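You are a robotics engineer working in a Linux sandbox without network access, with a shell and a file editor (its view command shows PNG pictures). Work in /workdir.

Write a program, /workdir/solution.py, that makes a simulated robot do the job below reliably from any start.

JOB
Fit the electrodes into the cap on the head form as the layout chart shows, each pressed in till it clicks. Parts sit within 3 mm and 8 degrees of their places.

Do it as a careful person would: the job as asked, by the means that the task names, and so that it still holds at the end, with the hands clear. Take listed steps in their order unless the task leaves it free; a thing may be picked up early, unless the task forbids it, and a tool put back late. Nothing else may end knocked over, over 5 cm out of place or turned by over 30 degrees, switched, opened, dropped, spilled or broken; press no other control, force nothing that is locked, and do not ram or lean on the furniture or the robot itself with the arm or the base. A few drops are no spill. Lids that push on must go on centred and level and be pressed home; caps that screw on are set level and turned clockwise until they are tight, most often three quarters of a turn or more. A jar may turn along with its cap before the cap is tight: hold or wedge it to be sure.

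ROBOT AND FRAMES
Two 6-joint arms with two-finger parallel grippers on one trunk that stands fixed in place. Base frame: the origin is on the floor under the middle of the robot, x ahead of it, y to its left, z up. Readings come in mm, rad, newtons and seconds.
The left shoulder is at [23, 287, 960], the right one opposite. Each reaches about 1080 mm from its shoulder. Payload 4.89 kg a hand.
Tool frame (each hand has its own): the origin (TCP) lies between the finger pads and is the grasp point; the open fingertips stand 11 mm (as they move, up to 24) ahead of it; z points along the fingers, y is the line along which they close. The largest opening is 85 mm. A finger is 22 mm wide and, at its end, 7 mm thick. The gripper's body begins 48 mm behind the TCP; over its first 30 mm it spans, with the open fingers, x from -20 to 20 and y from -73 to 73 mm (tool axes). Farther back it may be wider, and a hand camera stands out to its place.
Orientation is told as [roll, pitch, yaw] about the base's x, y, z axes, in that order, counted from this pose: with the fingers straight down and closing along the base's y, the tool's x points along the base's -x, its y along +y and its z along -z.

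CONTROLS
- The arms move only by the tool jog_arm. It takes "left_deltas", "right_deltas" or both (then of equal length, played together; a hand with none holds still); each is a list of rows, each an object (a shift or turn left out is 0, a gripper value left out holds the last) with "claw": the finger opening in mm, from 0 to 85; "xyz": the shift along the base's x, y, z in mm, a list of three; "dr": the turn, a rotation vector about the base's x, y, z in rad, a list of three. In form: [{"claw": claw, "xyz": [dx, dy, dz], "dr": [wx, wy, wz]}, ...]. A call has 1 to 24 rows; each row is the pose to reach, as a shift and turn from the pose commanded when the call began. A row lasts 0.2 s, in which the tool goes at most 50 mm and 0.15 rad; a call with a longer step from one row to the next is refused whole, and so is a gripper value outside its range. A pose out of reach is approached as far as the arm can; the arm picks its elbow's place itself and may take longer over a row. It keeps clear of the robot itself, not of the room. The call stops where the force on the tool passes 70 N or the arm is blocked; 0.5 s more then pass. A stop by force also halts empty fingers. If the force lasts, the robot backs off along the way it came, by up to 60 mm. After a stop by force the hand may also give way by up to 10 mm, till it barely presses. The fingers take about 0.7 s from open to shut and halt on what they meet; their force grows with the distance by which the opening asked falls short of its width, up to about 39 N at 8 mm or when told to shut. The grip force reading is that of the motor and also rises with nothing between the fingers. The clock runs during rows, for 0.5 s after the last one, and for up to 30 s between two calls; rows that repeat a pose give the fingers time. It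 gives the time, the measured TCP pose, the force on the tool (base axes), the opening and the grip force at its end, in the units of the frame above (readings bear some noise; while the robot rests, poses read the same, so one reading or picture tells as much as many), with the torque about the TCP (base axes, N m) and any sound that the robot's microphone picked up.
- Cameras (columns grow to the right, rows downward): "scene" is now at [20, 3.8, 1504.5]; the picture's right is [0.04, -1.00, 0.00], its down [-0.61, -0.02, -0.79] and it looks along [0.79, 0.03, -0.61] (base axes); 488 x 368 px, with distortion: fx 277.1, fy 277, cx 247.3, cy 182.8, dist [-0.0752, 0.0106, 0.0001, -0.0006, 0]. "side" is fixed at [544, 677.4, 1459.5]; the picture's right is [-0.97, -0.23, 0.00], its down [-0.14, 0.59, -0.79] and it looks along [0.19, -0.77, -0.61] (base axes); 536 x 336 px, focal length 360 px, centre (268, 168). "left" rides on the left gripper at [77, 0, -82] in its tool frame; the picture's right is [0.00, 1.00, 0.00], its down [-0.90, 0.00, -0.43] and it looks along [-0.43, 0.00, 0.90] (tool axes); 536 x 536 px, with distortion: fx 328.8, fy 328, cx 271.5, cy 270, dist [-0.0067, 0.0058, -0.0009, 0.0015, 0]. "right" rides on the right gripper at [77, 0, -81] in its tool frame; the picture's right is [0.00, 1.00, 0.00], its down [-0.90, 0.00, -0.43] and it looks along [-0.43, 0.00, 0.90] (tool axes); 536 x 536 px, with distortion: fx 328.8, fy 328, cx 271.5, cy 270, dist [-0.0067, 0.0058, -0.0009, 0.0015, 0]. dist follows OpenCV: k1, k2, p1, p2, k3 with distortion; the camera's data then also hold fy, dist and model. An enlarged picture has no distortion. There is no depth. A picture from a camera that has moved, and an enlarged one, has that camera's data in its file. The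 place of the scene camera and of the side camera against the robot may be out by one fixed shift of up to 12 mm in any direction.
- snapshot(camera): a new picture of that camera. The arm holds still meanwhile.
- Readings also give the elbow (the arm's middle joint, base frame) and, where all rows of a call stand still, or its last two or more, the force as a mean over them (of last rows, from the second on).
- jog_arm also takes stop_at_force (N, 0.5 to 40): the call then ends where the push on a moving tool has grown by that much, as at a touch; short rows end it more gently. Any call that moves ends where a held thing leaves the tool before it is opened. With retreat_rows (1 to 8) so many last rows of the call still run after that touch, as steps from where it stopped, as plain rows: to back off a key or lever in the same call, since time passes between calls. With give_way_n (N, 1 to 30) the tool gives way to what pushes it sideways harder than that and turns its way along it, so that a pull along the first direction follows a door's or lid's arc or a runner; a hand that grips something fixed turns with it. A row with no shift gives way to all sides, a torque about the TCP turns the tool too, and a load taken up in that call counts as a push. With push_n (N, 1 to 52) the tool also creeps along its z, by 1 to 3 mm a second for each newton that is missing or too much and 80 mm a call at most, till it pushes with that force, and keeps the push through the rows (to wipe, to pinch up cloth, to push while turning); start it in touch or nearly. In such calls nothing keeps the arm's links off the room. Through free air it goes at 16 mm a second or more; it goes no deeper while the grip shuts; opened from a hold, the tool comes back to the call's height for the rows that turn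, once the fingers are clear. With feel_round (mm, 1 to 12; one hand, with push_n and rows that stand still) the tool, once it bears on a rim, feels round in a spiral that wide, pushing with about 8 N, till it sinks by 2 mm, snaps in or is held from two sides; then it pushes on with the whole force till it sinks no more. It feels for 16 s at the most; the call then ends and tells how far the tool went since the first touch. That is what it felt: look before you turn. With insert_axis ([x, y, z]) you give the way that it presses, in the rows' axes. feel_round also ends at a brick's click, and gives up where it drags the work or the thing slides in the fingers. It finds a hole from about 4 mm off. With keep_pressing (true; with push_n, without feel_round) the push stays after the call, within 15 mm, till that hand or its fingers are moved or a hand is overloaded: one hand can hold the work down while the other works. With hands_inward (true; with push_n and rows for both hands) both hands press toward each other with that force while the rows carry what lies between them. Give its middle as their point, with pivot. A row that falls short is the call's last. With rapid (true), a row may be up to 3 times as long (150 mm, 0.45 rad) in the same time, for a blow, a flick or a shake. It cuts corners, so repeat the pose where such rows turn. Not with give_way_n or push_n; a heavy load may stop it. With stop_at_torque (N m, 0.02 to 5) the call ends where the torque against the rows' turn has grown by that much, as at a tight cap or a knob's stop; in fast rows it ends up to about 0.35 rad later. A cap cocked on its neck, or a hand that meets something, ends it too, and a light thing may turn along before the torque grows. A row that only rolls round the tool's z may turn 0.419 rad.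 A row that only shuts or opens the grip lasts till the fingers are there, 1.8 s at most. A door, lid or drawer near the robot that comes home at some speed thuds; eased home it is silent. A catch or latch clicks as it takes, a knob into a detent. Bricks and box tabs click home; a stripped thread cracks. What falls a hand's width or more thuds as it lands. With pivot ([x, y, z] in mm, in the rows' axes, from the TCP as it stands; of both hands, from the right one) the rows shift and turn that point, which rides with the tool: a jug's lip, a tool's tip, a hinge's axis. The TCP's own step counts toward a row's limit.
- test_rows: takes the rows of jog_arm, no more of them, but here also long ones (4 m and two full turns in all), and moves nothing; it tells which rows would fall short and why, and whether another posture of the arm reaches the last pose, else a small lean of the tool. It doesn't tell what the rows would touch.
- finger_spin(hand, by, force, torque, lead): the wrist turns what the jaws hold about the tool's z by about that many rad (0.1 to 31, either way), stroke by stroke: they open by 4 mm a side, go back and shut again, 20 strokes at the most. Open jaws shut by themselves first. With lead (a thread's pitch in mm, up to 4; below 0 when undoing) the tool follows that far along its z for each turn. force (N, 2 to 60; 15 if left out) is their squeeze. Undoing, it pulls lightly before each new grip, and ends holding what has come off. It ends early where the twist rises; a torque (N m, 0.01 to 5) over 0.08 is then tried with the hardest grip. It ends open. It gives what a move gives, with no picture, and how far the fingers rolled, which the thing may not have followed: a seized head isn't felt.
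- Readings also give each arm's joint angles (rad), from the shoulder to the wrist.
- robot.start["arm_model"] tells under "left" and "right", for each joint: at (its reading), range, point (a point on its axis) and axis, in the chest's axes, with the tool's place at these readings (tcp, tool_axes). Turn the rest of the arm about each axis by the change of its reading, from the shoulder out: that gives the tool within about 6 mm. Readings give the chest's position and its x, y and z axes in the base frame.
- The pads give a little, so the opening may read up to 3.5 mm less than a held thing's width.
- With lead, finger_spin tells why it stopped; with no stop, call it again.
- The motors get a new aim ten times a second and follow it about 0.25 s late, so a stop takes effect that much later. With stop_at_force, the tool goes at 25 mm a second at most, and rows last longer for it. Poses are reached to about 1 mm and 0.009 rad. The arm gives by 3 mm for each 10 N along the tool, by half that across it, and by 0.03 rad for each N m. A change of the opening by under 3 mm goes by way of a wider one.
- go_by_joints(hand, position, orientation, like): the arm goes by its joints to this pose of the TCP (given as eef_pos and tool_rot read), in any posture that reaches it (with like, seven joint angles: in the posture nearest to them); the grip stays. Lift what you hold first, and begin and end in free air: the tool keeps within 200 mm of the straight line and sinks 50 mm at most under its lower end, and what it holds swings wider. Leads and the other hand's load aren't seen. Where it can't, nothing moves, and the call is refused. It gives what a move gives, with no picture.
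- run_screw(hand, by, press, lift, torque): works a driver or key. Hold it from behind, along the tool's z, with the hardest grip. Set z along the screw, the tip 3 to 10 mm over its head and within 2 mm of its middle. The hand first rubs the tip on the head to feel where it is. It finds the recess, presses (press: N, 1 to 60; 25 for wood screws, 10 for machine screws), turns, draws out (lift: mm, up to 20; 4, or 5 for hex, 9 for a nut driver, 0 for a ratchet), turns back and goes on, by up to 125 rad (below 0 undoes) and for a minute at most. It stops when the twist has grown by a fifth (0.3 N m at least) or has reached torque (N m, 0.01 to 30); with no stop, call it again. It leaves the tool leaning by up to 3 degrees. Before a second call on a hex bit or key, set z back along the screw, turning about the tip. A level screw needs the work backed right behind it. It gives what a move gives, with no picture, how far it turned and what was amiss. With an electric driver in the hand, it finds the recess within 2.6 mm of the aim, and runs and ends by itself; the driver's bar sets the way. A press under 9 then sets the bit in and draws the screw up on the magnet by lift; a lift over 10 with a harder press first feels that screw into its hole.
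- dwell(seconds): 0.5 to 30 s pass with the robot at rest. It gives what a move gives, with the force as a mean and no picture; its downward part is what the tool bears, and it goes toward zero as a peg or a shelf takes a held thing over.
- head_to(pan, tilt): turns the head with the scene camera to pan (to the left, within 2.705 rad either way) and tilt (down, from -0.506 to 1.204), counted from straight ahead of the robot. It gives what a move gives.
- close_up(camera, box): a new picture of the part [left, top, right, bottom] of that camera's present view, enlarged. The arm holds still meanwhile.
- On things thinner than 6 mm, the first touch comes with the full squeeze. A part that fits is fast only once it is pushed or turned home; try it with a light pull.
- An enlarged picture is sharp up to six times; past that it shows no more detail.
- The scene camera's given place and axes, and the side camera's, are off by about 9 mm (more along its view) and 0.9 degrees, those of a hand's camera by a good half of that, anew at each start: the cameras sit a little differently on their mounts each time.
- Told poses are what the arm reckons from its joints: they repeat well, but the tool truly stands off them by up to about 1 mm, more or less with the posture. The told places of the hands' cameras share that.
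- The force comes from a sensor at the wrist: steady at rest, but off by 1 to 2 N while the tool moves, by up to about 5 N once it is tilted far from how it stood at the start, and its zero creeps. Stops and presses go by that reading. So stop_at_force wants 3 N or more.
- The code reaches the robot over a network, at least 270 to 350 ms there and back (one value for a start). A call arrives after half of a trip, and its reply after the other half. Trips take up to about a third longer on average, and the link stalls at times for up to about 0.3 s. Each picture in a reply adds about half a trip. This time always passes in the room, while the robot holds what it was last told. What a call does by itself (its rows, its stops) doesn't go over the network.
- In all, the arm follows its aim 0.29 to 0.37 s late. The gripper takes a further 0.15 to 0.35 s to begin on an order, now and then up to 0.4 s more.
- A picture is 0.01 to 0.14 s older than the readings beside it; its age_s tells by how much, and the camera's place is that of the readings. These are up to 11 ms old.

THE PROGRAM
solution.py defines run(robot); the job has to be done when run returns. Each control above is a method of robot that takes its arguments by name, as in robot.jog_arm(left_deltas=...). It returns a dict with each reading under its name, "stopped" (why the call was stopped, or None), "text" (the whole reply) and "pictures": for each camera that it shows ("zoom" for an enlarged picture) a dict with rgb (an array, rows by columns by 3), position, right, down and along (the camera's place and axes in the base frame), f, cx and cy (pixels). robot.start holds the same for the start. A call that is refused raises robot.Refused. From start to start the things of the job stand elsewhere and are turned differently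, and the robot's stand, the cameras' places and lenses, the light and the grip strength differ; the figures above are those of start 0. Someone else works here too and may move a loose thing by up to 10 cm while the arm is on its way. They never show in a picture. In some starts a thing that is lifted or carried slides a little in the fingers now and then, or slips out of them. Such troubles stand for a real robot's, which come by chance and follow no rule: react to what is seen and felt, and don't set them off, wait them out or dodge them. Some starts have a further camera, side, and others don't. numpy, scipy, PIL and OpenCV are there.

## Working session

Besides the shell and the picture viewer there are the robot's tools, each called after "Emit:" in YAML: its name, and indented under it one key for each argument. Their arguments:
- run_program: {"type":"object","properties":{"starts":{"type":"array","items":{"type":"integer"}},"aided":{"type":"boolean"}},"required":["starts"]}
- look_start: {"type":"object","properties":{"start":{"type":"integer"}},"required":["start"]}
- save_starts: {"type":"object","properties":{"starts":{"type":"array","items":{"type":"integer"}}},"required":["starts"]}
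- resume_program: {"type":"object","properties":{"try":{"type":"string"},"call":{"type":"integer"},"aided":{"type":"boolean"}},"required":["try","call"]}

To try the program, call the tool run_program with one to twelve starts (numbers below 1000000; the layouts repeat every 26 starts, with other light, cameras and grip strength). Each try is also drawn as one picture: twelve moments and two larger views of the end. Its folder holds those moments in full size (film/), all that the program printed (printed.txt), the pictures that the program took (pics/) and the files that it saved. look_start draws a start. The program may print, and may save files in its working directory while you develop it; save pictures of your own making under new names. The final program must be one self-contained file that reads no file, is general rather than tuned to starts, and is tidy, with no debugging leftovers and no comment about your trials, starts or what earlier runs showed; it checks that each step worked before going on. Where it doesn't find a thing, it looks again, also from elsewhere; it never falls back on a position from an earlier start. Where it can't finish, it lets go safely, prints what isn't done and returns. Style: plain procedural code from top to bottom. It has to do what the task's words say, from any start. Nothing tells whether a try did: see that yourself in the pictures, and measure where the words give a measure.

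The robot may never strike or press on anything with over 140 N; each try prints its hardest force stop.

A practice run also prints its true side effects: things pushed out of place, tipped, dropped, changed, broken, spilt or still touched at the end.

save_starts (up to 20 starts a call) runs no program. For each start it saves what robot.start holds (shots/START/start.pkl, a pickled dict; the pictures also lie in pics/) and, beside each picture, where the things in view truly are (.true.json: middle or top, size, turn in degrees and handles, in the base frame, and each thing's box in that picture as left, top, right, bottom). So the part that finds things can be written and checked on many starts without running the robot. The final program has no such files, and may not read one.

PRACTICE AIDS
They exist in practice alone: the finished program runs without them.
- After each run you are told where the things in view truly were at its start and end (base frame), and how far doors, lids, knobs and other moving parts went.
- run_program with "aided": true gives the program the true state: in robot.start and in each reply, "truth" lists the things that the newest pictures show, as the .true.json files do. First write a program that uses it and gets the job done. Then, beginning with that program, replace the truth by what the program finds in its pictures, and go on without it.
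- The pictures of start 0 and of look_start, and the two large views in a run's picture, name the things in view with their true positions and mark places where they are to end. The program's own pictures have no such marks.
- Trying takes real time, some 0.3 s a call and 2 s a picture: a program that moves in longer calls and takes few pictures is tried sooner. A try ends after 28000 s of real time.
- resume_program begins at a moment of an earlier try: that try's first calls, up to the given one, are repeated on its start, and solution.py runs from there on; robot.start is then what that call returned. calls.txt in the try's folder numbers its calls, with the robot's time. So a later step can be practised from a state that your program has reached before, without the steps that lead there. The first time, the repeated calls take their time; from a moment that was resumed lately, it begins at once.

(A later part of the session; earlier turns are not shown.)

View /workdir/tmp/a.png

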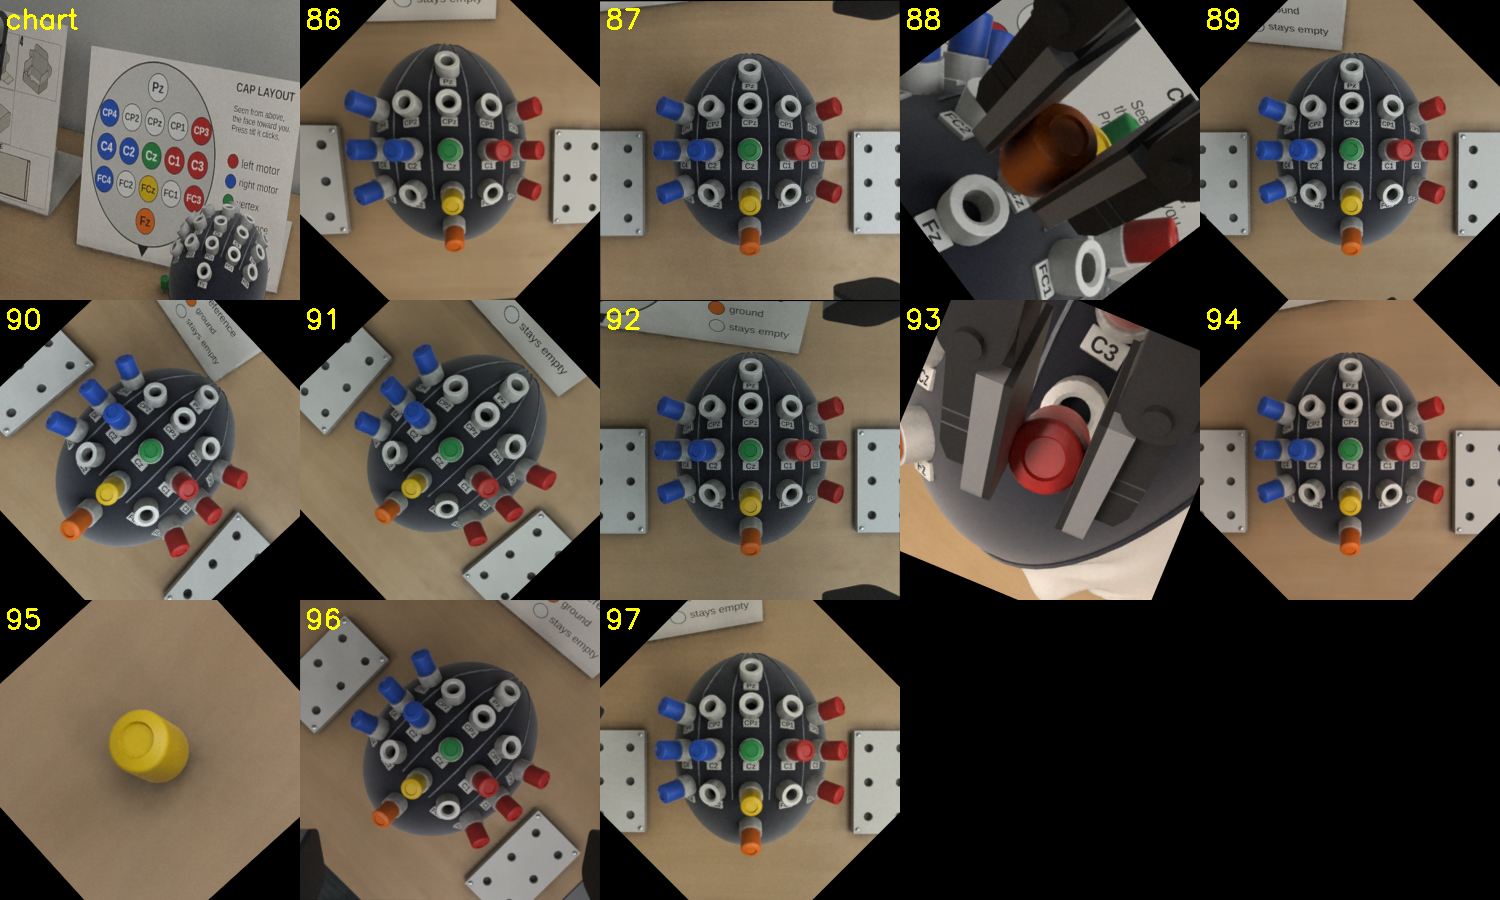

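```bash
cd /workdir && cmp solution.py tmp/final_027.py && echo same && wc -l solution.py && ls && cat solution.py | sed -n 1,330p
```

```text
same
1578 solution.py
pics
runs
shots
solution.py
src
start0
tmp
"""Fit the coloured electrodes into the cap on the head form, as the layout chart shows.

The head form and the chart are found with the scene camera. Each hand's camera is then
calibrated on the cap's holders, the chart is read and the table is searched. One by one the
electrodes are inspected, gripped, measured in the fingers and pressed in till they click.
One that lies, or that no hand can take straight to its holder, is first stood on a free spot.

Lengths are in mm, angles in rad and forces in N. A pose is (position, rotation matrix) in the
base frame. All that is known about the room is kept in one dict, `world`.
"""
import cv2
import numpy as np
from scipy.ndimage import distance_transform_edt, map_coordinates
from scipy.optimize import least_squares, minimize
from scipy.sparse.csgraph import dijkstra
from scipy.spatial.transform import Rotation

# ---------------------------------------------------------------- dimensions

AHEAD, LEFT, UP = np.eye(3)
SIDE = {"left": 1, "right": -1}
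FINGERS_DOWN = np.diag([-1.0, 1.0, -1.0])
UPPER_ARM, FOREARM, WRIST_ASIDE, WRIST_LINK, TOOL_LENGTH = 425.0, 392.0, 134.0, 100.0, 242.0
MAX_STRETCH = 810.0
LINK_RADII = np.array([63, 63, 63, 57, 50, 50, 50, 50, 50, 46, 46, 49, 49, 46, 46, 46], float)
POSTURE_SCALE = np.array([800.0, 1.0, 1.0, 300.0, 300.0, 150.0])
PAD_HALF_WIDTH, PAD_TIP = 11.0, 23.8
OPEN, WIDE_OPEN, FULL_OPEN = 29.0, 40.0, 85.0
GIVE_ALONG, GIVE_ACROSS = 0.3, 0.15
CAMERA_PLACE = np.array([77.0, 0.0, -81.55])
CAMERA_AXES = Rotation.from_euler("YZ", [-0.4448, np.pi / 2]).as_matrix()

# An electrode is told by the middle of its coloured body and its axis, from the pin to the top.
BODY_RADIUS, BODY_HALF, PIN_RADIUS, PIN_LENGTH = 8.5, 9.0, 4.5, 9.0
BODY_PROFILE = ((9.0, 7.4), (7.8, 8.5), (-8.2, 8.5), (-9.0, 7.7))
DIRECTIONS = np.array([(np.cos(angle), np.sin(angle)) for angle in np.arange(32) * np.pi / 16])

# The head's frame: origin on the middle holder, x away from the face. Sites are (row, column).
NOMINAL_TABLE, HEAD_HEIGHT, RACK_HEIGHT = 720.0, 231.9, 15.0
CAP = (np.array([0.0, 0.0, -77.7]), np.array([93.5, 74.5, 66.0]))
FACE = (np.array([-6.0, 0.0, -120.0]), np.array([94.0, 76.0, 100.0]))
NOSE = (np.array([-94.0, 0.0, -137.0]), np.array([21.0, 20.0, 24.0]))
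CHIN = (np.array([-46.0, 0.0, -176.0]), np.array([54.0, 50.0, 46.0]))
EARS = (np.array([8.0, 0.0, -140.0]), np.array([42.0, 82.0, 56.0]))
NECK = (np.array([7.0, 0.0, -225.0]), np.array([55.0, 52.0, 90.0]))
PLUG = (np.array([88.0, -14.0, -167.0]), np.array([102.0, 14.0, -129.0]))
FOOT_PLATE = np.array([82.0, 77.0])
RIM_RADIUS, BORE_RADIUS, CHAMFER, HOLDER_LENGTH = 9.82, 5.15, 1.2, 12.0
QUARTER = {(0, 0): (0.0, 0.0, 0.0, 0.0, 0.0, 1.0),
           (1, 0): (38.5, 0.0, -5.3, 0.274, 0.0, 0.962),
           (2, 0): (72.2, 0.0, -20.9, 0.566, 0.0, 0.824),
           (0, 1): (0.0, 35.6, -7.0, 0.0, 0.386, 0.922),
           (1, 1): (37.4, 34.9, -12.2, 0.273, 0.387, 0.881),
           (0, 2): (0.0, 65.3, -26.8, 0.0, 0.728, 0.686),
           (1, 2): (34.2, 63.9, -31.8, 0.259, 0.724, 0.640)}
SITES = [(-2, 0)] + [(row, col) for row in (-1, 0, 1) for col in (2, 1, 0, -1, -2)] + [(2, 0)]
NAMES = "Fz FC4 FC2 FCz FC1 FC3 C4 C2 Cz C1 C3 CP4 CP2 CPz CP1 CP3 Pz".split()
HOLDERS, NORMALS = np.hsplit(np.array(
    [np.multiply(QUARTER[abs(row), abs(col)], [np.sign(row), np.sign(col), 1] * 2)
     for row, col in SITES]), 2)

# The chart's frame: origin on its middle disc, x up the leaning board, z out of its face.
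CHART_LEAN, CHART_HEIGHT = 0.51, 140.5
CHART_PITCH = np.array([49.8, 47.2])
CHART_LOW, CHART_HIGH = np.array([-159.0, -277.0]), np.array([141.0, 143.0])
DISCS = np.c_[SITES * CHART_PITCH, np.zeros(len(SITES))]

# Hue from, hue to, least and most saturation, in a picture balanced on the table's wood.
WOOD_TINT = np.array([1.26, 1.0, 0.70])
COLOURS = {"red": (-15, 11, 0.48, 1), "orange": (11, 26, 0.62, 1), "yellow": (33, 60, 0.59, 1),
           "green": (70, 165, 0.28, 1), "blue": (200, 245, 0.40, 1)}
WOOD = (22, 38, 0.27, 0.59)

# The table is mapped in square cells, from a corner at the robot's right.
MAP_CORNER, MAP_CELL, MAP_SHAPE = np.array([200.0, -900.0]), 2.0, (500, 900)


# ---------------------------------------------------------------- geometry

def norm(vectors):
    return np.linalg.norm(vectors, axis=-1)


def unit(vectors):
    return vectors / np.maximum(norm(vectors), 1e-9)[..., None]


def turn(rotation_vectors):
    return Rotation.from_rotvec(rotation_vectors).as_matrix()


def turn_between(start, end):
    """The shortest turn that takes one direction to another."""
    normal = np.cross(start, end)
    return turn(unit(normal) * np.arctan2(norm(normal), (start * end).sum(-1))[..., None])


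def to_base(pose, points):
    return pose[0] + points @ pose[1].T


def to_local(pose, points):
    return (points - pose[0]) @ pose[1]


def round_about(axis, count):
    """Evenly spread unit vectors at right angles to an axis."""
    first = unit(np.cross(axis, LEFT if abs(axis[1]) < 0.9 else AHEAD))
    angles = np.arange(count)[:, None] * 2 * np.pi / count
    return first * np.cos(angles) + np.cross(axis, first) * np.sin(angles)


def rest_height(axis):
    """How high an electrode's centre is above its lowest point."""
    level = norm(axis[:2])
    return max(BODY_HALF * abs(axis[2]) + BODY_RADIUS * level,
               (BODY_HALF + PIN_LENGTH) * axis[2] + PIN_RADIUS * level)


def ellipsoid_distance(points, ellipsoid):
    scaled = (points - ellipsoid[0]) / ellipsoid[1]
    return norm(scaled) * (norm(scaled) - 1) / np.maximum(norm(scaled / ellipsoid[1]), 1e-9)


def box_distance(points, low, high):
    outside = np.maximum(np.subtract(low, points), np.subtract(points, high))
    return norm(np.maximum(outside, 0)) + np.minimum(outside.max(-1), 0)


# ---------------------------------------------------------------- the arm's reach and clearance
# A posture is the arm's heading, its wrist's place out and up from the shoulder, and the
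# tool's pitch, lean and spin. Straight lines between postures stay within reach.

def other_hand(hand):
    return "left" if hand == "right" else "right"


def shoulder(hand):
    return np.array([60.0, 420.0 * SIDE[hand], 960.0])


def to_postures(hand, positions, rotations):
    rotations = np.reshape(rotations, (-1, 3, 3))
    wrist = positions - TOOL_LENGTH * rotations[:, :, 2] - shoulder(hand)
    radius = np.maximum(norm(wrist[:, :2]), WRIST_ASIDE + 1)
    heading = np.arctan2(wrist[:, 1], wrist[:, 0]) + np.arcsin(SIDE[hand] * WRIST_ASIDE / radius)
    local = turn(-heading[:, None] * UP) @ rotations @ FINGERS_DOWN
    pitch = -np.arctan2(local[:, 0, 2], local[:, 2, 2])
    lean = -np.arcsin(np.clip(local[:, 1, 2], -1, 1))
    spin = np.arctan2(local[:, 1, 0], local[:, 1, 1])
    out = np.sqrt(radius ** 2 - WRIST_ASIDE ** 2) - WRIST_LINK * np.cos(pitch)
    return np.c_[heading, out, wrist[:, 2] - WRIST_LINK * np.sin(pitch), pitch, lean, spin]


def from_postures(hand, postures):
    """The tool's positions and rotations, and the centres of spheres round the forearm and wrist."""
    heading, out, up, pitch, lean, spin = postures.T[:, :, None]
    outward = np.cos(heading) * AHEAD + np.sin(heading) * LEFT
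    inward = SIDE[hand] * np.cross(outward, UP)
    first = shoulder(hand) + out * outward + up * UP
    second = first + WRIST_ASIDE * inward
    third = second + WRIST_LINK * (np.cos(pitch) * outward + np.sin(pitch) * UP)
    stretch = np.hypot(out, up)
    cosine = (FOREARM ** 2 + stretch ** 2 - UPPER_ARM ** 2) / (2 * FOREARM * stretch)
    slope = np.arctan2(up, out) - np.arccos(np.clip(cosine, -1, 1))
    to_elbow = -np.cos(slope) * outward - np.sin(slope) * UP
    rotations = (turn(heading * UP) @ turn(-pitch * LEFT) @ turn(lean * AHEAD)
                 @ turn(spin * UP) @ FINGERS_DOWN)
    links = [first + 7 * inward + length * to_elbow for length in (-10, 18, 45, 85, 125, 165, 210, 260, 310)]
    links += [first + inward * length for length in (70, 105)]
    links += [second + (third - second) * part for part in (-0.15, 0.2, 0.6)]
    links += [third + rotations[:, :, 2] * length for length in (-18, 15)]
    return third + TOOL_LENGTH * rotations[:, :, 2], rotations, np.stack(links, 1)


def strain(postures):
    """A cost for coming near the arm's limits; infinite beyond them."""
    heading, out, up, pitch, lean, spin = postures.T
    stretch = np.hypot(out, up)
    allowed = ((stretch < MAX_STRETCH) & (out > 200) & (abs(heading) < 1.5) & (pitch > -0.95)
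               & (pitch < 1.25) & (abs(lean) < 1.2) & (abs(spin) < 2.85))
    cost = np.maximum(stretch - 770, 0) / 40 + 0.3 * (pitch ** 2 + lean ** 2) + 0.04 * spin ** 2
    return np.where(allowed, cost, np.inf)


def tool_spheres(opening):
    """Spheres (x, y, z, radius) in the tool's frame round the gripper and, last, its camera."""
    tip = PAD_TIP - 13 * (opening / FULL_OPEN) ** 2.3
    finger = [(x, 3.5, z, 4.5) for x in (-7.5, 0, 7.5) for z in (-3.5, -10, -18)]
    finger += [(-3, 8, -14, 7), (3, 8, -14, 7), (0, 9, -25, 11), (0, 12, -36, 14),
               (-9, 8, -46, 13), (9, 8, -46, 13), (0, 22, -52, 16), (0, 34, -73, 15)]
    half = [(x, opening / 2 + y, tip + z, radius) for x, y, z, radius in finger]
    half += [(0, 49 + opening / 9, -65 - opening / 4, 18), (0, 26, -84, 26)]
    spheres = [(x, side * y, z, radius) for side in (-1, 1) for x, y, z, radius in half]
    spheres += [(0, 0, z, 45) for z in (-105, -135, -165, -195)]
    spheres += [(0, 0, -75, 34), (-34, 0, -99, 31), (52, 0, -115, 22), (82, 0, -95, 30)]
    return np.array(spheres, float)


def body_spheres(hand, postures, opening, held=None):
    """The centres and radii of the spheres round the forearm, the wrist, the tool and what it holds."""
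    positions, rotations, links = from_postures(hand, postures)
    spheres = tool_spheres(opening)
    if held is not None:
        spheres = np.vstack([np.r_[held["centre"] - 5 * held["axis"], 15], spheres])
    centres = positions[:, None] + spheres[:, :3] @ rotations.transpose(0, 2, 1)
    return np.concatenate([links, centres], 1), np.r_[LINK_RADII, spheres[:, 3]]


def map_cells(points):
    cells = np.rint((points[..., :2] - MAP_CORNER) / MAP_CELL).astype(int)
    return tuple(np.clip(cells[..., i], 0, MAP_SHAPE[i] - 1) for i in (0, 1))


def head_distance(world, points):
    """The distance from the head form, its foot plate and the cap with its plug, but not the holders."""
    local = to_local(world["head"], points)
    rounded = [ellipsoid_distance(local, part) for part in (CAP, FACE, NOSE, CHIN, EARS, NECK)]
    plate = box_distance(local, [*-FOOT_PLATE, -240], [*FOOT_PLATE, -224])
    return np.min([*rounded, plate, box_distance(local, *PLUG)], 0)


def chart_distance(world, points):
    """The distance from the chart, the boards in line with it and the wall behind."""
    if world["chart"] is None:
        return np.full(points.shape[:-1], np.inf)
    local = to_local(world["chart"], points)
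    board = box_distance(local, [-400, CHART_LOW[1], -400], [CHART_HIGH[0], CHART_HIGH[1] + 500, 0])
    return np.minimum(board, 170 - (points - world["chart"][0]) @ world["head"][1][:, 0])


def holder_balls(world, ignore_site=None):
    """Spheres (centre, radius) round the holders and the electrodes fitted in them."""
    return [(to_base(world["head"], HOLDERS[site] + lift * NORMALS[site]), 11.5)
            for site in range(len(SITES)) if site != ignore_site
            for lift in ([-7, 9] if site in world["fitted"] else [-7])]


def parked(world, hand):
    """The posture in which an arm waits: up and to its own side, clear of the head form."""
    bearing = 0 if world["head"] is None else np.arctan2(world["head"][0][1], world["head"][0][0])
    heading = SIDE[hand] * np.clip(0.45 + 1.6 * SIDE[hand] * bearing, 0.45, 1.0)
    return np.array([heading, 250, 480, 0, 0, -heading])


def clearance(world, hand, postures, opening, held=None, ignore_site=None, ignore_place=None):
    """For each posture: the arm's least distance from any thing, and from the table top or itself."""
    centres, radii = body_spheres(hand, postures, opening, held)
    height = centres[..., 2] - world["table"]
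    distance = np.hypot(world["room"][map_cells(centres)], np.maximum(height - RACK_HEIGHT, 0))
    idle = body_spheres(other_hand(hand), parked(world, other_hand(hand))[None], OPEN)
    balls = [(centre, radius + 70) for centre, radius in zip(idle[0][0], idle[1]) if radius > 30]
    balls += [(one["centre"], 13) for one in world["loose"]
              if ignore_place is None or norm(one["centre"] - ignore_place) > 15]
    if world["head"] is not None:
        distance = np.min([distance, head_distance(world, centres), chart_distance(world, centres) - 6], 0)
        balls += holder_balls(world, ignore_site)
    for centre, radius in balls:
        distance = np.minimum(distance, norm(centres - centre) - radius)
    camera = norm(centres[:, :len(LINK_RADII)] - centres[:, -1:]) - LINK_RADII - 20
    return (distance - radii).min(1), np.minimum((height - radii).min(1), camera.min(1))


def sample_line(start, end):
    """Postures along a straight line, no part of the arm moving much over 12 mm a step."""
    return np.linspace(start, end, int(norm((end - start) * POSTURE_SCALE) / 12) + 2)


def strew_corners(hand, ends, count):
    """Postures that a path may pass through: behind, above and all round its ends and middle."""
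    positions, rotations, _ = from_postures(hand, ends)
    corners = [to_postures(hand, positions - back * rotations[:, :, 2], rotations) for back in (30, 80)]
    anchors = np.vstack([ends, ends.mean(0)])
    corners += [anchors + [0, -draw, lift, 0, 0, 0] for lift in (50, 120, 220) for draw in (0, 70, 160)]
    corners += [anchors * [1, 0.8, 0, slant, slant, 1] + [0, 0, 330, 0, 0, 0] for slant in (0, 1)]
    random = np.random.default_rng(count)
    steps = (random.normal(size=(count, 6)) + [0, -0.5, 1, 0, 0, 0]) * random.uniform(10, 110, (count, 1))
    corners.append(anchors[np.arange(count) % 3] + steps / POSTURE_SCALE)
    corners = np.vstack(corners)
    return corners[np.isfinite(strain(corners))]


def inland(world, hand, postures):
    """How far inside the table's edge the held electrode is, as far as that matters."""
    if world["held"][hand] is None:
        return np.zeros(len(postures))
    positions, rotations, _ = from_postures(hand, postures)
    return np.minimum(world["inland"][map_cells(positions + rotations @ world["held"][hand]["centre"])], 100)


def plan_path(world, hand, goal):
    """A short, clear path to a posture, and the clearance along it; None if there is none.

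    What is held is kept over the table, if any path allows that.
    """
    ends = np.array([to_postures(hand, *world["pose"][hand])[0], goal])

    def gaps(postures):
        return np.minimum(*clearance(world, hand, postures, world["opening"][hand], world["held"][hand]))

    def clear(postures, leeway):
        needed = at_ends - 2 + norm((postures[:, None] - ends) * POSTURE_SCALE) / 16
        over = inland(world, hand, postures) > least_inland - leeway
        return over & (gaps(postures) > np.minimum(needed.min(1), 20))

    at_ends, least_inland = gaps(ends), inland(world, hand, ends).min()
    for count, leeway in ((0, 12), (120, 12), (400, 25), (700, np.inf)):
        corners = strew_corners(hand, ends, count)
        corners = np.vstack([ends, corners[clear(corners, leeway)]])
        lengths = norm((corners[:, None] - corners) * POSTURE_SCALE)
        lengths = 40 + lengths + count * (lengths / 100) ** 2
        for _ in range(200):
            toward_goal = dijkstra(lengths, indices=1, return_predecessors=True)[1]
            if toward_goal[0] < 0:
                break
            path, here = [], 0
            while here != 1:
                onward = toward_goal[here]
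                path.append(sample_line(corners[here], corners[onward]))
                if not clear(path[-1], leeway).all():
                    lengths[here, onward] = lengths[onward, here] = np.inf
                    break
                here = onward
            else:
                return np.vstack(path), gaps(np.vstack(path))
    return None


# ---------------------------------------------------------------- moving
```

```bash
cd /workdir && sed -n 330,760p solution.py
```

```text
def read_pose(reading, hand):
    turned = Rotation.from_euler("xyz", reading[f"{hand}_tool_rot"]).as_matrix()
    return np.array(reading[f"{hand}_eef_pos"], float), turned @ FINGERS_DOWN


def follow(world, hand, poses, opening=None, **options):
    """Take the tool through poses, a row each. False if it was stopped, fell short or leant on a thing."""
    for first in range(0, len(poses), 20):
        chunk = poses[first:first + 20]
        position, rotation = world["pose"][hand]
        rows = [{"xyz": (place - position).tolist(),
                 "dr": Rotation.from_matrix(turned @ rotation.T).as_rotvec().tolist()}
                for place, turned in chunk]
        if opening is not None:
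            rows[0]["claw"] = world["opening"][hand] = float(opening)
        reading = world["robot"].jog_arm(**{f"{hand}_deltas": rows}, **options)
        world["reading"] = reading
        heard = str(reading.get("heard"))
        world["clicks"] += heard.count("snap") - heard.count("pop")
        if reading["stopped"] or "out of reach" in reading["text"] or "leant on" in reading["text"]:
            world["pose"][hand] = read_pose(reading, hand)
            return False
        world["pose"][hand] = chunk[-1]
    return True


def move_straight(world, hand, position, rotation, step=25.0, rest=1, **options):
    start, turned = world["pose"][hand]
    swing = Rotation.from_matrix(rotation @ turned.T).as_rotvec()
    count = int(max(norm(position - start) / step, norm(swing) / 0.1)) + 1
    poses = [(start + (position - start) * part, turn(swing * part) @ turned)
             for part in np.arange(1, count + 1) / count]
    return follow(world, hand, poses + poses[-1:] * rest, **options)


def shift(world, hand, offset, **options):
    position, rotation = world["pose"][hand]
    return move_straight(world, hand, position + offset, rotation, **options)


def set_fingers(world, hand, opening):
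    follow(world, hand, [world["pose"][hand]] * 3, opening)
    world["opening"][hand] = max(opening, world["reading"][f"{hand}_grip_width"])


def travel(world, hand, goal):
    """Go to a posture, slowly where room is scant. False if there is no way or it was stopped."""
    planned = plan_path(world, hand, goal)
    if planned is None:
        return False
    path, gaps = planned
    positions, rotations, _ = from_postures(hand, path)
    swings = Rotation.from_matrix(rotations[1:] @ rotations[:-1].transpose(0, 2, 1)).magnitude()
    rows = np.maximum(norm(np.diff(positions, axis=0)) / 38, swings / 0.125) / np.clip(gaps[1:] / 30, 0.25, 1)
    rows = np.r_[0, np.cumsum(rows)]
    times = np.linspace(0, rows[-1], int(rows[-1]) + 2)[1:]
    postures = np.array([np.interp(times, rows, column) for column in path.T]).T
    poses = list(zip(*from_postures(hand, postures)[:2]))
    return follow(world, hand, poses + poses[-1:])


def park(world, hand):
    goal = parked(world, hand)
    if norm(world["pose"][hand][0] - from_postures(hand, goal[None])[0][0]) < 10:
        return True
    return travel(world, hand, goal)


def take_turn(world, hand):
    """Go by this hand's own measure of the room, and get the other hand out of its way."""
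    world["active"] = hand
    if hand in world["head_for"]:
        world["head"] = world["head_for"][hand]
        world["table"] = world["head"][0][2] - HEAD_HEIGHT
    return park(world, other_hand(hand))


# ---------------------------------------------------------------- pictures
# A view is a picture without distortion, with its camera's pose, focal length and centre.

def project(view, points):
    local = to_local(view["pose"], points)
    return view["centre"] + view["f"] * local[..., :2] / np.maximum(local[..., 2:], 1.0)


def pixel_rays(view, pixels):
    flat = (pixels - view["centre"]) / view["f"]
    return unit(np.concatenate([flat, np.ones_like(flat[..., :1])], -1) @ view["pose"][1].T)


def at_height(view, pixels, height):
    rays, origin = pixel_rays(view, pixels), view["pose"][0]
    return origin + rays * (height - origin[2:]) / np.minimum(rays[..., 2:], -1e-3)


def pixels_per_mm(view, point):
    return view["f"] / max(to_local(view["pose"], point)[2], 1.0)


def sample(image, pixels, outside=0.0):
    return map_coordinates(image.astype(np.float32), [pixels[..., 1], pixels[..., 0]],
                           order=1, cval=outside)


def despeckle(mask, size=3):
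    return cv2.morphologyEx(np.uint8(mask), cv2.MORPH_OPEN, np.ones((size, size)))


def colour_masks(image):
    hue, saturation, value = cv2.split(cv2.cvtColor(cv2.GaussianBlur(image, (0, 0), 0.7),
                                                    cv2.COLOR_RGB2HSV))
    hue = (hue + 60) % 360 - 60
    vivid = saturation * value > 0.05
    return {name: vivid & (hue > low) & (hue <= high) & (saturation > least) & (saturation <= most)
            for name, (low, high, least, most) in {**COLOURS, "wood": WOOD}.items()}


def mounted(told, mount):
    return to_base(told, mount[:3]), told[1] @ turn(mount[3:])


def hand_camera(world, hand):
    """The pose that a hand's camera has now."""
    tool = world["pose"][hand]
    return mounted((to_base(tool, CAMERA_PLACE), tool[1] @ CAMERA_AXES), world["mount"][hand])


def make_view(world, camera, picture):
    image = picture["rgb"].astype(np.float32) / 255
    if picture.get("dist") is not None:
        lens = np.array([[picture["f"], 0, picture["cx"]], [0, picture["f"], picture["cy"]], [0, 0, 1]])
        real = lens.copy()
        real[1, 1] = picture.get("fy", picture["f"])
        image = cv2.undistort(image, real, np.array(picture["dist"], float), None, lens)
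    axes = np.array([picture["right"], picture["down"], picture["along"]], float).T
    told = np.array(picture["position"], float), Rotation.from_matrix(axes).as_matrix()
    return {"camera": camera, "image": image * world["gain"][camera], "told": told,
            "pose": mounted(told, world["mount"][camera]), "f": picture["f"],
            "centre": np.array([picture["cx"], picture["cy"]], float)}


def table_points(world, reach, step):
    """A grid on the table top round the head form."""
    steps = np.arange(-reach, reach + 1, step)
    points = to_base(world["head"], np.stack(np.meshgrid(steps, steps, [-HEAD_HEIGHT]), -1).reshape(-1, 3))
    return points[(norm(points[:, :2] - world["head"][0][:2]) <= reach)
                  & (head_distance(world, points + 12 * UP) > 8) & (chart_distance(world, points) > 0)]


def balance(world, view):
    """Set a camera's colour gains so that the wood round the head form has its usual tint."""
    pixels = project(view, table_points(world, 300, 10))
    colours = np.stack([sample(view["image"][..., channel], pixels) for channel in range(3)], -1)
    hue, saturation, value = cv2.cvtColor(colours[None], cv2.COLOR_RGB2HSV)[0].T
    wood = (hue > 8) & (hue < 60) & (saturation > 0.15) & (value > 0.25) & (value < 0.97)
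    if wood.sum() > 60:
        wood &= saturation > 0.75 * np.percentile(saturation[wood], 75)
        tint = np.median(colours[wood] / colours[wood][:, 1:2], 0)
        gain = (WOOD_TINT / tint).astype(np.float32)
        world["gain"][view["camera"]] = world["gain"][view["camera"]] * gain
        view["image"] = view["image"] * gain


def look(world, camera, target=None, radius=None):
    """Take a picture; with a target, an enlarged one of the given radius round it."""
    if target is None:
        view = make_view(world, camera, world["robot"].snapshot(camera=camera)["pictures"][camera])
        if world["head"] is not None:
            balance(world, view)
        world["wide"][camera] = view
    else:
        wide = dict(world["wide"][camera])
        if camera in SIDE:
            wide["pose"] = hand_camera(world, camera)
        size = np.array(wide["image"].shape[1::-1])
        half = np.clip(radius * pixels_per_mm(wide, target), size[1] / 12, size[1] / 2) * size / size[1]
        middle = np.clip(project(wide, target), half, size - half)
        box = [int(round(edge)) for edge in np.r_[middle - half, middle + half]]
        picture = world["robot"].close_up(camera=camera, box=box)["pictures"]["zoom"]
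        view = make_view(world, camera, picture)
    if camera in SIDE:
        rotation = view["told"][1] @ CAMERA_AXES.T
        world["pose"][camera] = view["told"][0] - rotation @ CAMERA_PLACE, rotation
    view["grey"] = view["image"].mean(2)
    view["masks"] = colour_masks(view["image"])
    return view


def patches(mask):
    """A picture of a mask's patches, numbered from 1, and their middles and areas with notches filled."""
    count, labels = cv2.connectedComponents(despeckle(mask))
    middles, areas = np.zeros((count - 1, 2)), np.zeros(count - 1)
    for index in range(count - 1):
        pixels = cv2.findNonZero(np.uint8(labels == index + 1))
        hull = cv2.moments(cv2.convexHull(pixels))
        middles[index] = np.array([hull["m10"], hull["m01"]]) / max(hull["m00"], 1)
        areas[index] = np.clip(hull["m00"], len(pixels), 1.6 * len(pixels))
    return labels, middles, areas


def electrode_patches(view, colour, height):
    """The patches of a colour. One that is too large for an electrode at this height is cut at its waist."""
    labels, middles, areas = patches(view["masks"][colour])
    mask = labels > 0
    for number, (middle, area) in enumerate(zip(middles, areas), 1):
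        scale = pixels_per_mm(view, at_height(view, middle, height))
        if 430 < area / scale ** 2 < 1200:
            depth = distance_transform_edt(labels == number) / scale
            count, cores = cv2.connectedComponents(np.uint8(depth > 7))
            if count > 2:
                owners = np.float32(cores[tuple(distance_transform_edt(cores == 0, return_indices=True)[1])])
                mask &= (labels != number) | (cv2.dilate(owners, np.ones((3, 3))) == owners)
    return patches(mask)


def find_edges(image, pixels, normals, reach):
    """Where the image falls most steeply along each normal, and by how much."""
    steps = np.arange(-reach - 1, reach + 1.01, 0.25)
    profile = sample(image, pixels[:, None] + normals[:, None] * steps[:, None], np.nan)
    fall, steps = np.nan_to_num(profile[:, :-8] - profile[:, 8:]), steps[4:-4]
    peak, height = fall.argmax(1), fall.max(1)
    weight = np.maximum(fall - 0.6 * height[:, None], 0) * (abs(steps - steps[peak, None]) < 2)
    offset = weight @ steps / np.maximum(weight.sum(1), 1e-9)
    inside = (peak > 0) & (peak < len(steps) - 1)
    return pixels + normals * offset[:, None], height * inside


def sight_margin(world, eyes, targets, balls=()):
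    """By how much straight lines pass the head form, the chart and any further spheres."""
    eyes, targets = np.atleast_2d(eyes, targets)
    points = targets + (eyes - targets) * np.linspace(0.0, 1.0, 40)[:, None, None]
    margin = np.minimum(head_distance(world, points), chart_distance(world, points)).min(0)
    lines = targets - eyes
    for centre, radius in holder_balls(world) + list(balls):
        nearest = np.clip(((centre - eyes) * lines).sum(1) / norm(lines) ** 2, 0, 1)
        margin = np.minimum(margin, norm(eyes + nearest[:, None] * lines - centre) - radius - 3)
    return margin


def viewpoints(world, hand, target, distances, max_slant):
    """Reachable, clear postures whose camera looks down at a target; with costs and camera places."""
    slants = [slant for slant in (0.2, 0.4, 0.6, 0.8, 1.0) if slant <= max_slant]
    sights = np.vstack([-UP] + [np.sin(slant) * round_about(UP, 12) - np.cos(slant) * UP
                                for slant in slants])
    eyes, rotations = [], []
    for ray in (unit(np.array([-0.15, 0, 1])), unit(np.array([-0.45, 0, 1]))):
        for spin in np.arange(-4, 4) * np.pi / 4:
            level = turn(spin * UP) @ FINGERS_DOWN
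            for distance in distances:
                eyes.append(target - distance * sights)
                rotations.append(turn_between(level @ ray, sights) @ level)
    eyes, rotations = np.vstack(eyes), np.vstack(rotations)
    postures = to_postures(hand, eyes - rotations @ CAMERA_PLACE, rotations)
    usable = np.isfinite(strain(postures))
    if usable.any():
        usable[usable] = np.minimum(*clearance(world, hand, postures[usable], OPEN)) > 25
    return postures[usable], strain(postures[usable]), eyes[usable]


def go_and_see(world, hand, targets, distances, facing=UP, earlier=()):
    """Bring a hand's camera squarely before some points, but well away from its earlier places."""
    middle = np.atleast_2d(targets).mean(0)
    if not take_turn(world, hand):
        return False
    postures, costs, eyes = viewpoints(world, hand, middle, distances, 1.0)
    if not len(postures):
        return False
    spin = to_postures(hand, *world["pose"][hand])[0, 5]
    costs += 8 * np.arccos(np.clip(unit(eyes - middle) @ facing, -1, 1)) + norm(eyes - middle) / 100
    costs += 0.3 * abs(postures[:, 5] - spin)
    margin = np.min([sight_margin(world, eyes, target) for target in np.atleast_2d(targets)], 0)
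    costs += 2 * np.clip(10 - margin, 0, 20)
    for eye in earlier:
        costs += 80 * np.maximum(unit(eyes - middle) @ unit(eye - middle) - 0.85, 0)
    return any(travel(world, hand, postures[index]) for index in np.argsort(costs)[:3])


def hands_for(world, point):
    """The calibrated hands, the one that is nearer to a point first."""
    return sorted(world["head_for"], key=lambda hand: norm(point - shoulder(hand)))


# ---------------------------------------------------------------- the head form

def level_pose(position, yaw):
    return np.array(position, float), turn(yaw * UP)


def yaw_of(pose):
    return np.arctan2(pose[1][1, 0], pose[1][0, 0])


def match_head(view, head, reach):
    """Draw the head form at a pose, and find the shift at which the drawing fits the picture."""
    ring = round_about(UP, 16)
    ball = np.vstack([ring * np.cos(angle) + UP * np.sin(angle) for angle in np.linspace(-1.4, 1.4, 11)])
    shapes = [(FACE[0] + ball * FACE[1] * 0.92, 0.6), (CAP[0] + ball[80:] * CAP[1], 0.15)]
    eye = to_local(head, view["pose"][0])
    for site in np.argsort(-norm(HOLDERS - eye)):
        top, normal = HOLDERS[site], NORMALS[site]
        ring, facing = round_about(normal, 16), unit(eye - top) @ normal
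        rim = top + RIM_RADIUS * ring
        if facing > -0.3:
            shapes.append((np.vstack([rim, rim - HOLDER_LENGTH * normal]), 0.5))
        if facing > 0:
            shapes += [(rim, 0.75), (top - CHAMFER * normal + BORE_RADIUS * ring, 0.2)]
    shapes = [(project(view, to_base(head, points)), shade) for points, shade in shapes]
    pixels = np.vstack([outline for outline, _ in shapes])
    size = np.array(view["grey"].shape[::-1])
    low = np.maximum(np.floor(pixels.min(0)), 0).astype(int)
    high = np.minimum(np.ceil(pixels.max(0)), size).astype(int)
    if (high - low).min() < 0.6 * np.ptp(pixels, axis=0).min():
        return -1.0, np.zeros(2)
    drawing = np.zeros((high - low)[::-1] * 2, np.float32)
    for outline, shade in shapes:
        corners = np.rint(((outline - low) * 2 + 0.5) * 16).astype(np.int32)
        cv2.fillConvexPoly(drawing, cv2.convexHull(corners), shade, cv2.LINE_8, 4)
    mask = cv2.resize(np.float32(drawing > 0), None, fx=0.5, fy=0.5, interpolation=cv2.INTER_AREA) > 0.9
    drawing = cv2.resize(np.where(drawing > 0, drawing, np.float32(0.45)), None, fx=0.5, fy=0.5,
                         interpolation=cv2.INTER_AREA)
    scale = pixels_per_mm(view, head[0])
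    pad = int(reach * scale) + 1
    window = np.pad(view["grey"], pad, mode="edge")[low[1]:high[1] + 2 * pad, low[0]:high[0] + 2 * pad]
    window, drawing = (cv2.GaussianBlur(image, (0, 0), max(1.2 * scale, 0.7))
                       - cv2.GaussianBlur(image, (0, 0), 12 * scale) for image in (window, drawing))
    window += np.random.default_rng(0).normal(0, 0.01, window.shape).astype(np.float32)
    scores = cv2.matchTemplate(window, drawing, cv2.TM_CCOEFF_NORMED, mask=np.float32(mask))
    _, score, _, best = cv2.minMaxLoc(np.nan_to_num(scores, posinf=-1, neginf=-1))
    return score, np.array(best, float) - pad


def search_head(view, guesses, reach):
    """Match each guessed pose, and give the (score, pose) that result, the best first."""
    results = []
    for head in guesses:
        score, offset = match_head(view, head, reach)
        results.append((score, (at_height(view, project(view, head[0]) + offset, head[0][2]), head[1])))
    return sorted(results, key=lambda result: -result[0])


def fit_holders(view, head):
    """Fit the head's pose to the edges of the holders' rims and bores; with the share that fits."""
    eye = to_local(head, view["pose"][0])
    points, outward, signs = [], [], []
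    for top, normal in zip(HOLDERS, NORMALS):
        if unit(eye - top) @ normal > 0.45:
            ring = round_about(normal, 32)
            far = ring[ring @ unit(eye - top) < 0.05]
            points += [top + RIM_RADIUS * far, top - CHAMFER * normal + BORE_RADIUS * ring]
            outward += [np.cross(normal, far), np.cross(normal, ring)]
            signs += [1] * len(far) + [-1] * len(ring)
    if not points:
        return head, 0.0
    points, tangents = np.vstack(points), np.vstack(outward) * np.array(signs)[:, None]
    grey, scale = cv2.GaussianBlur(view["grey"], (0, 0), 0.8), pixels_per_mm(view, head[0])

    def moved(change):
        return head[0] + change[:3], turn(change[3:] / 60) @ head[1]

    def misfit(change):
        return ((project(view, to_base(moved(change), points[good])) - edges[good]) * normals[good]).sum(1)

    change = np.zeros(6)
    for reach in (3, 2, 1.5, 1, 0.6):
        pixels = project(view, to_base(moved(change), points))
        along = unit(project(view, to_base(moved(change), points + 0.1 * tangents)) - pixels)
        normals = np.c_[-along[:, 1], along[:, 0]]
        edges, strength = find_edges(grey, pixels, normals, max(reach * scale, 2.0))
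        good = strength > 0.25 * np.percentile(strength, 80)
        if good.sum() < 20:
            return head, 0.0
        change = least_squares(lambda x: np.r_[misfit(x), 0.1 * x], change, loss="cauchy", f_scale=0.5).x
    shown = sample(np.ones_like(grey), pixels) > 0
    return moved(change), (abs(misfit(change)) < max(0.2 * scale, 0.5)).sum() / max(shown.sum(), 1)


def find_head(world):
    """Find the head form with the scene camera, turning it to either side if need be."""
    height = NOMINAL_TABLE + HEAD_HEIGHT
    for aim in (None, (0.0, 0.7), (0.6, 0.7), (-0.6, 0.7)):
        if aim:
            world["robot"].head_to(pan=aim[0], tilt=aim[1])
        guesses = [level_pose((x, y, height), np.arctan2(y, x) + yaw) for x in range(500, 1200, 160)
                   for y in range(-560, 561, 160) for yaw in (-0.9, -0.45, 0, 0.45, 0.9)]
        matches, tried = search_head(look(world, "scene"), guesses, 90), []
        for _, (place, _) in matches:
            if len(tried) == 4 or any(norm(place - other) < 120 for other in tried):
                continue
            tried.append(place)
            view = look(world, "scene", place - 70 * UP, 160)
            facing = np.arctan2(place[1], place[0])
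            guesses = [level_pose(place, facing + yaw) for yaw in np.arange(-1.4, 1.41, 0.07)]
            score, head = search_head(view, guesses, 60)[0]
            if score > 0.4:
                world["head"] = head
                return True
    return False


def calibrate(world, hand):
    """Look at the cap from several sides, and solve for the camera's mount and the head's pose."""
    if not take_turn(world, hand):
        return False
    postures, costs, eyes = viewpoints(world, hand, world["head"][0] - 15 * UP, (210, 270, 340), 0.6)
    if not len(postures):
        return False
    rotations, lines = from_postures(hand, postures)[1], eyes - world["head"][0]
    traits = np.c_[2 * rotations[:, :, 2], rotations[:, :, 0]]
    costs = 0.1 * costs + norm(lines) / 400
    novelty = 4 * unit(lines) @ UP + norm(lines) / 250 + rotations[:, 2, 0] - abs(postures[:, 5])
    seen = []
    for _ in range(10):
        index = np.argmax(novelty - costs)
        difference = norm(traits - traits[index])
        costs[difference < 0.2] += 2
        if not travel(world, hand, postures[index]):
            continue
        if not seen:
            look(world, hand)
        view = look(world, hand, world["head"][0] - 15 * UP, 100 if seen else 140)
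        head = world["head"]
        for reach, yaws in ((60, np.arange(-0.2, 0.21, 0.05)), (25, [-0.03, 0, 0.03]))[bool(seen):]:
            guesses = [level_pose(head[0], yaw_of(head) + yaw) for yaw in yaws]
            _, head = search_head(view, guesses, reach)[0]
        head, share = fit_holders(view, head)
        if share < 0.5:
            continue
        if not seen and not world["head_for"]:
            world["chart"] = world["chart"][0] + (head[0] - world["head"][0]) * [1, 1, 0], world["chart"][1]
            world["head"] = level_pose(head[0], yaw_of(head))
```

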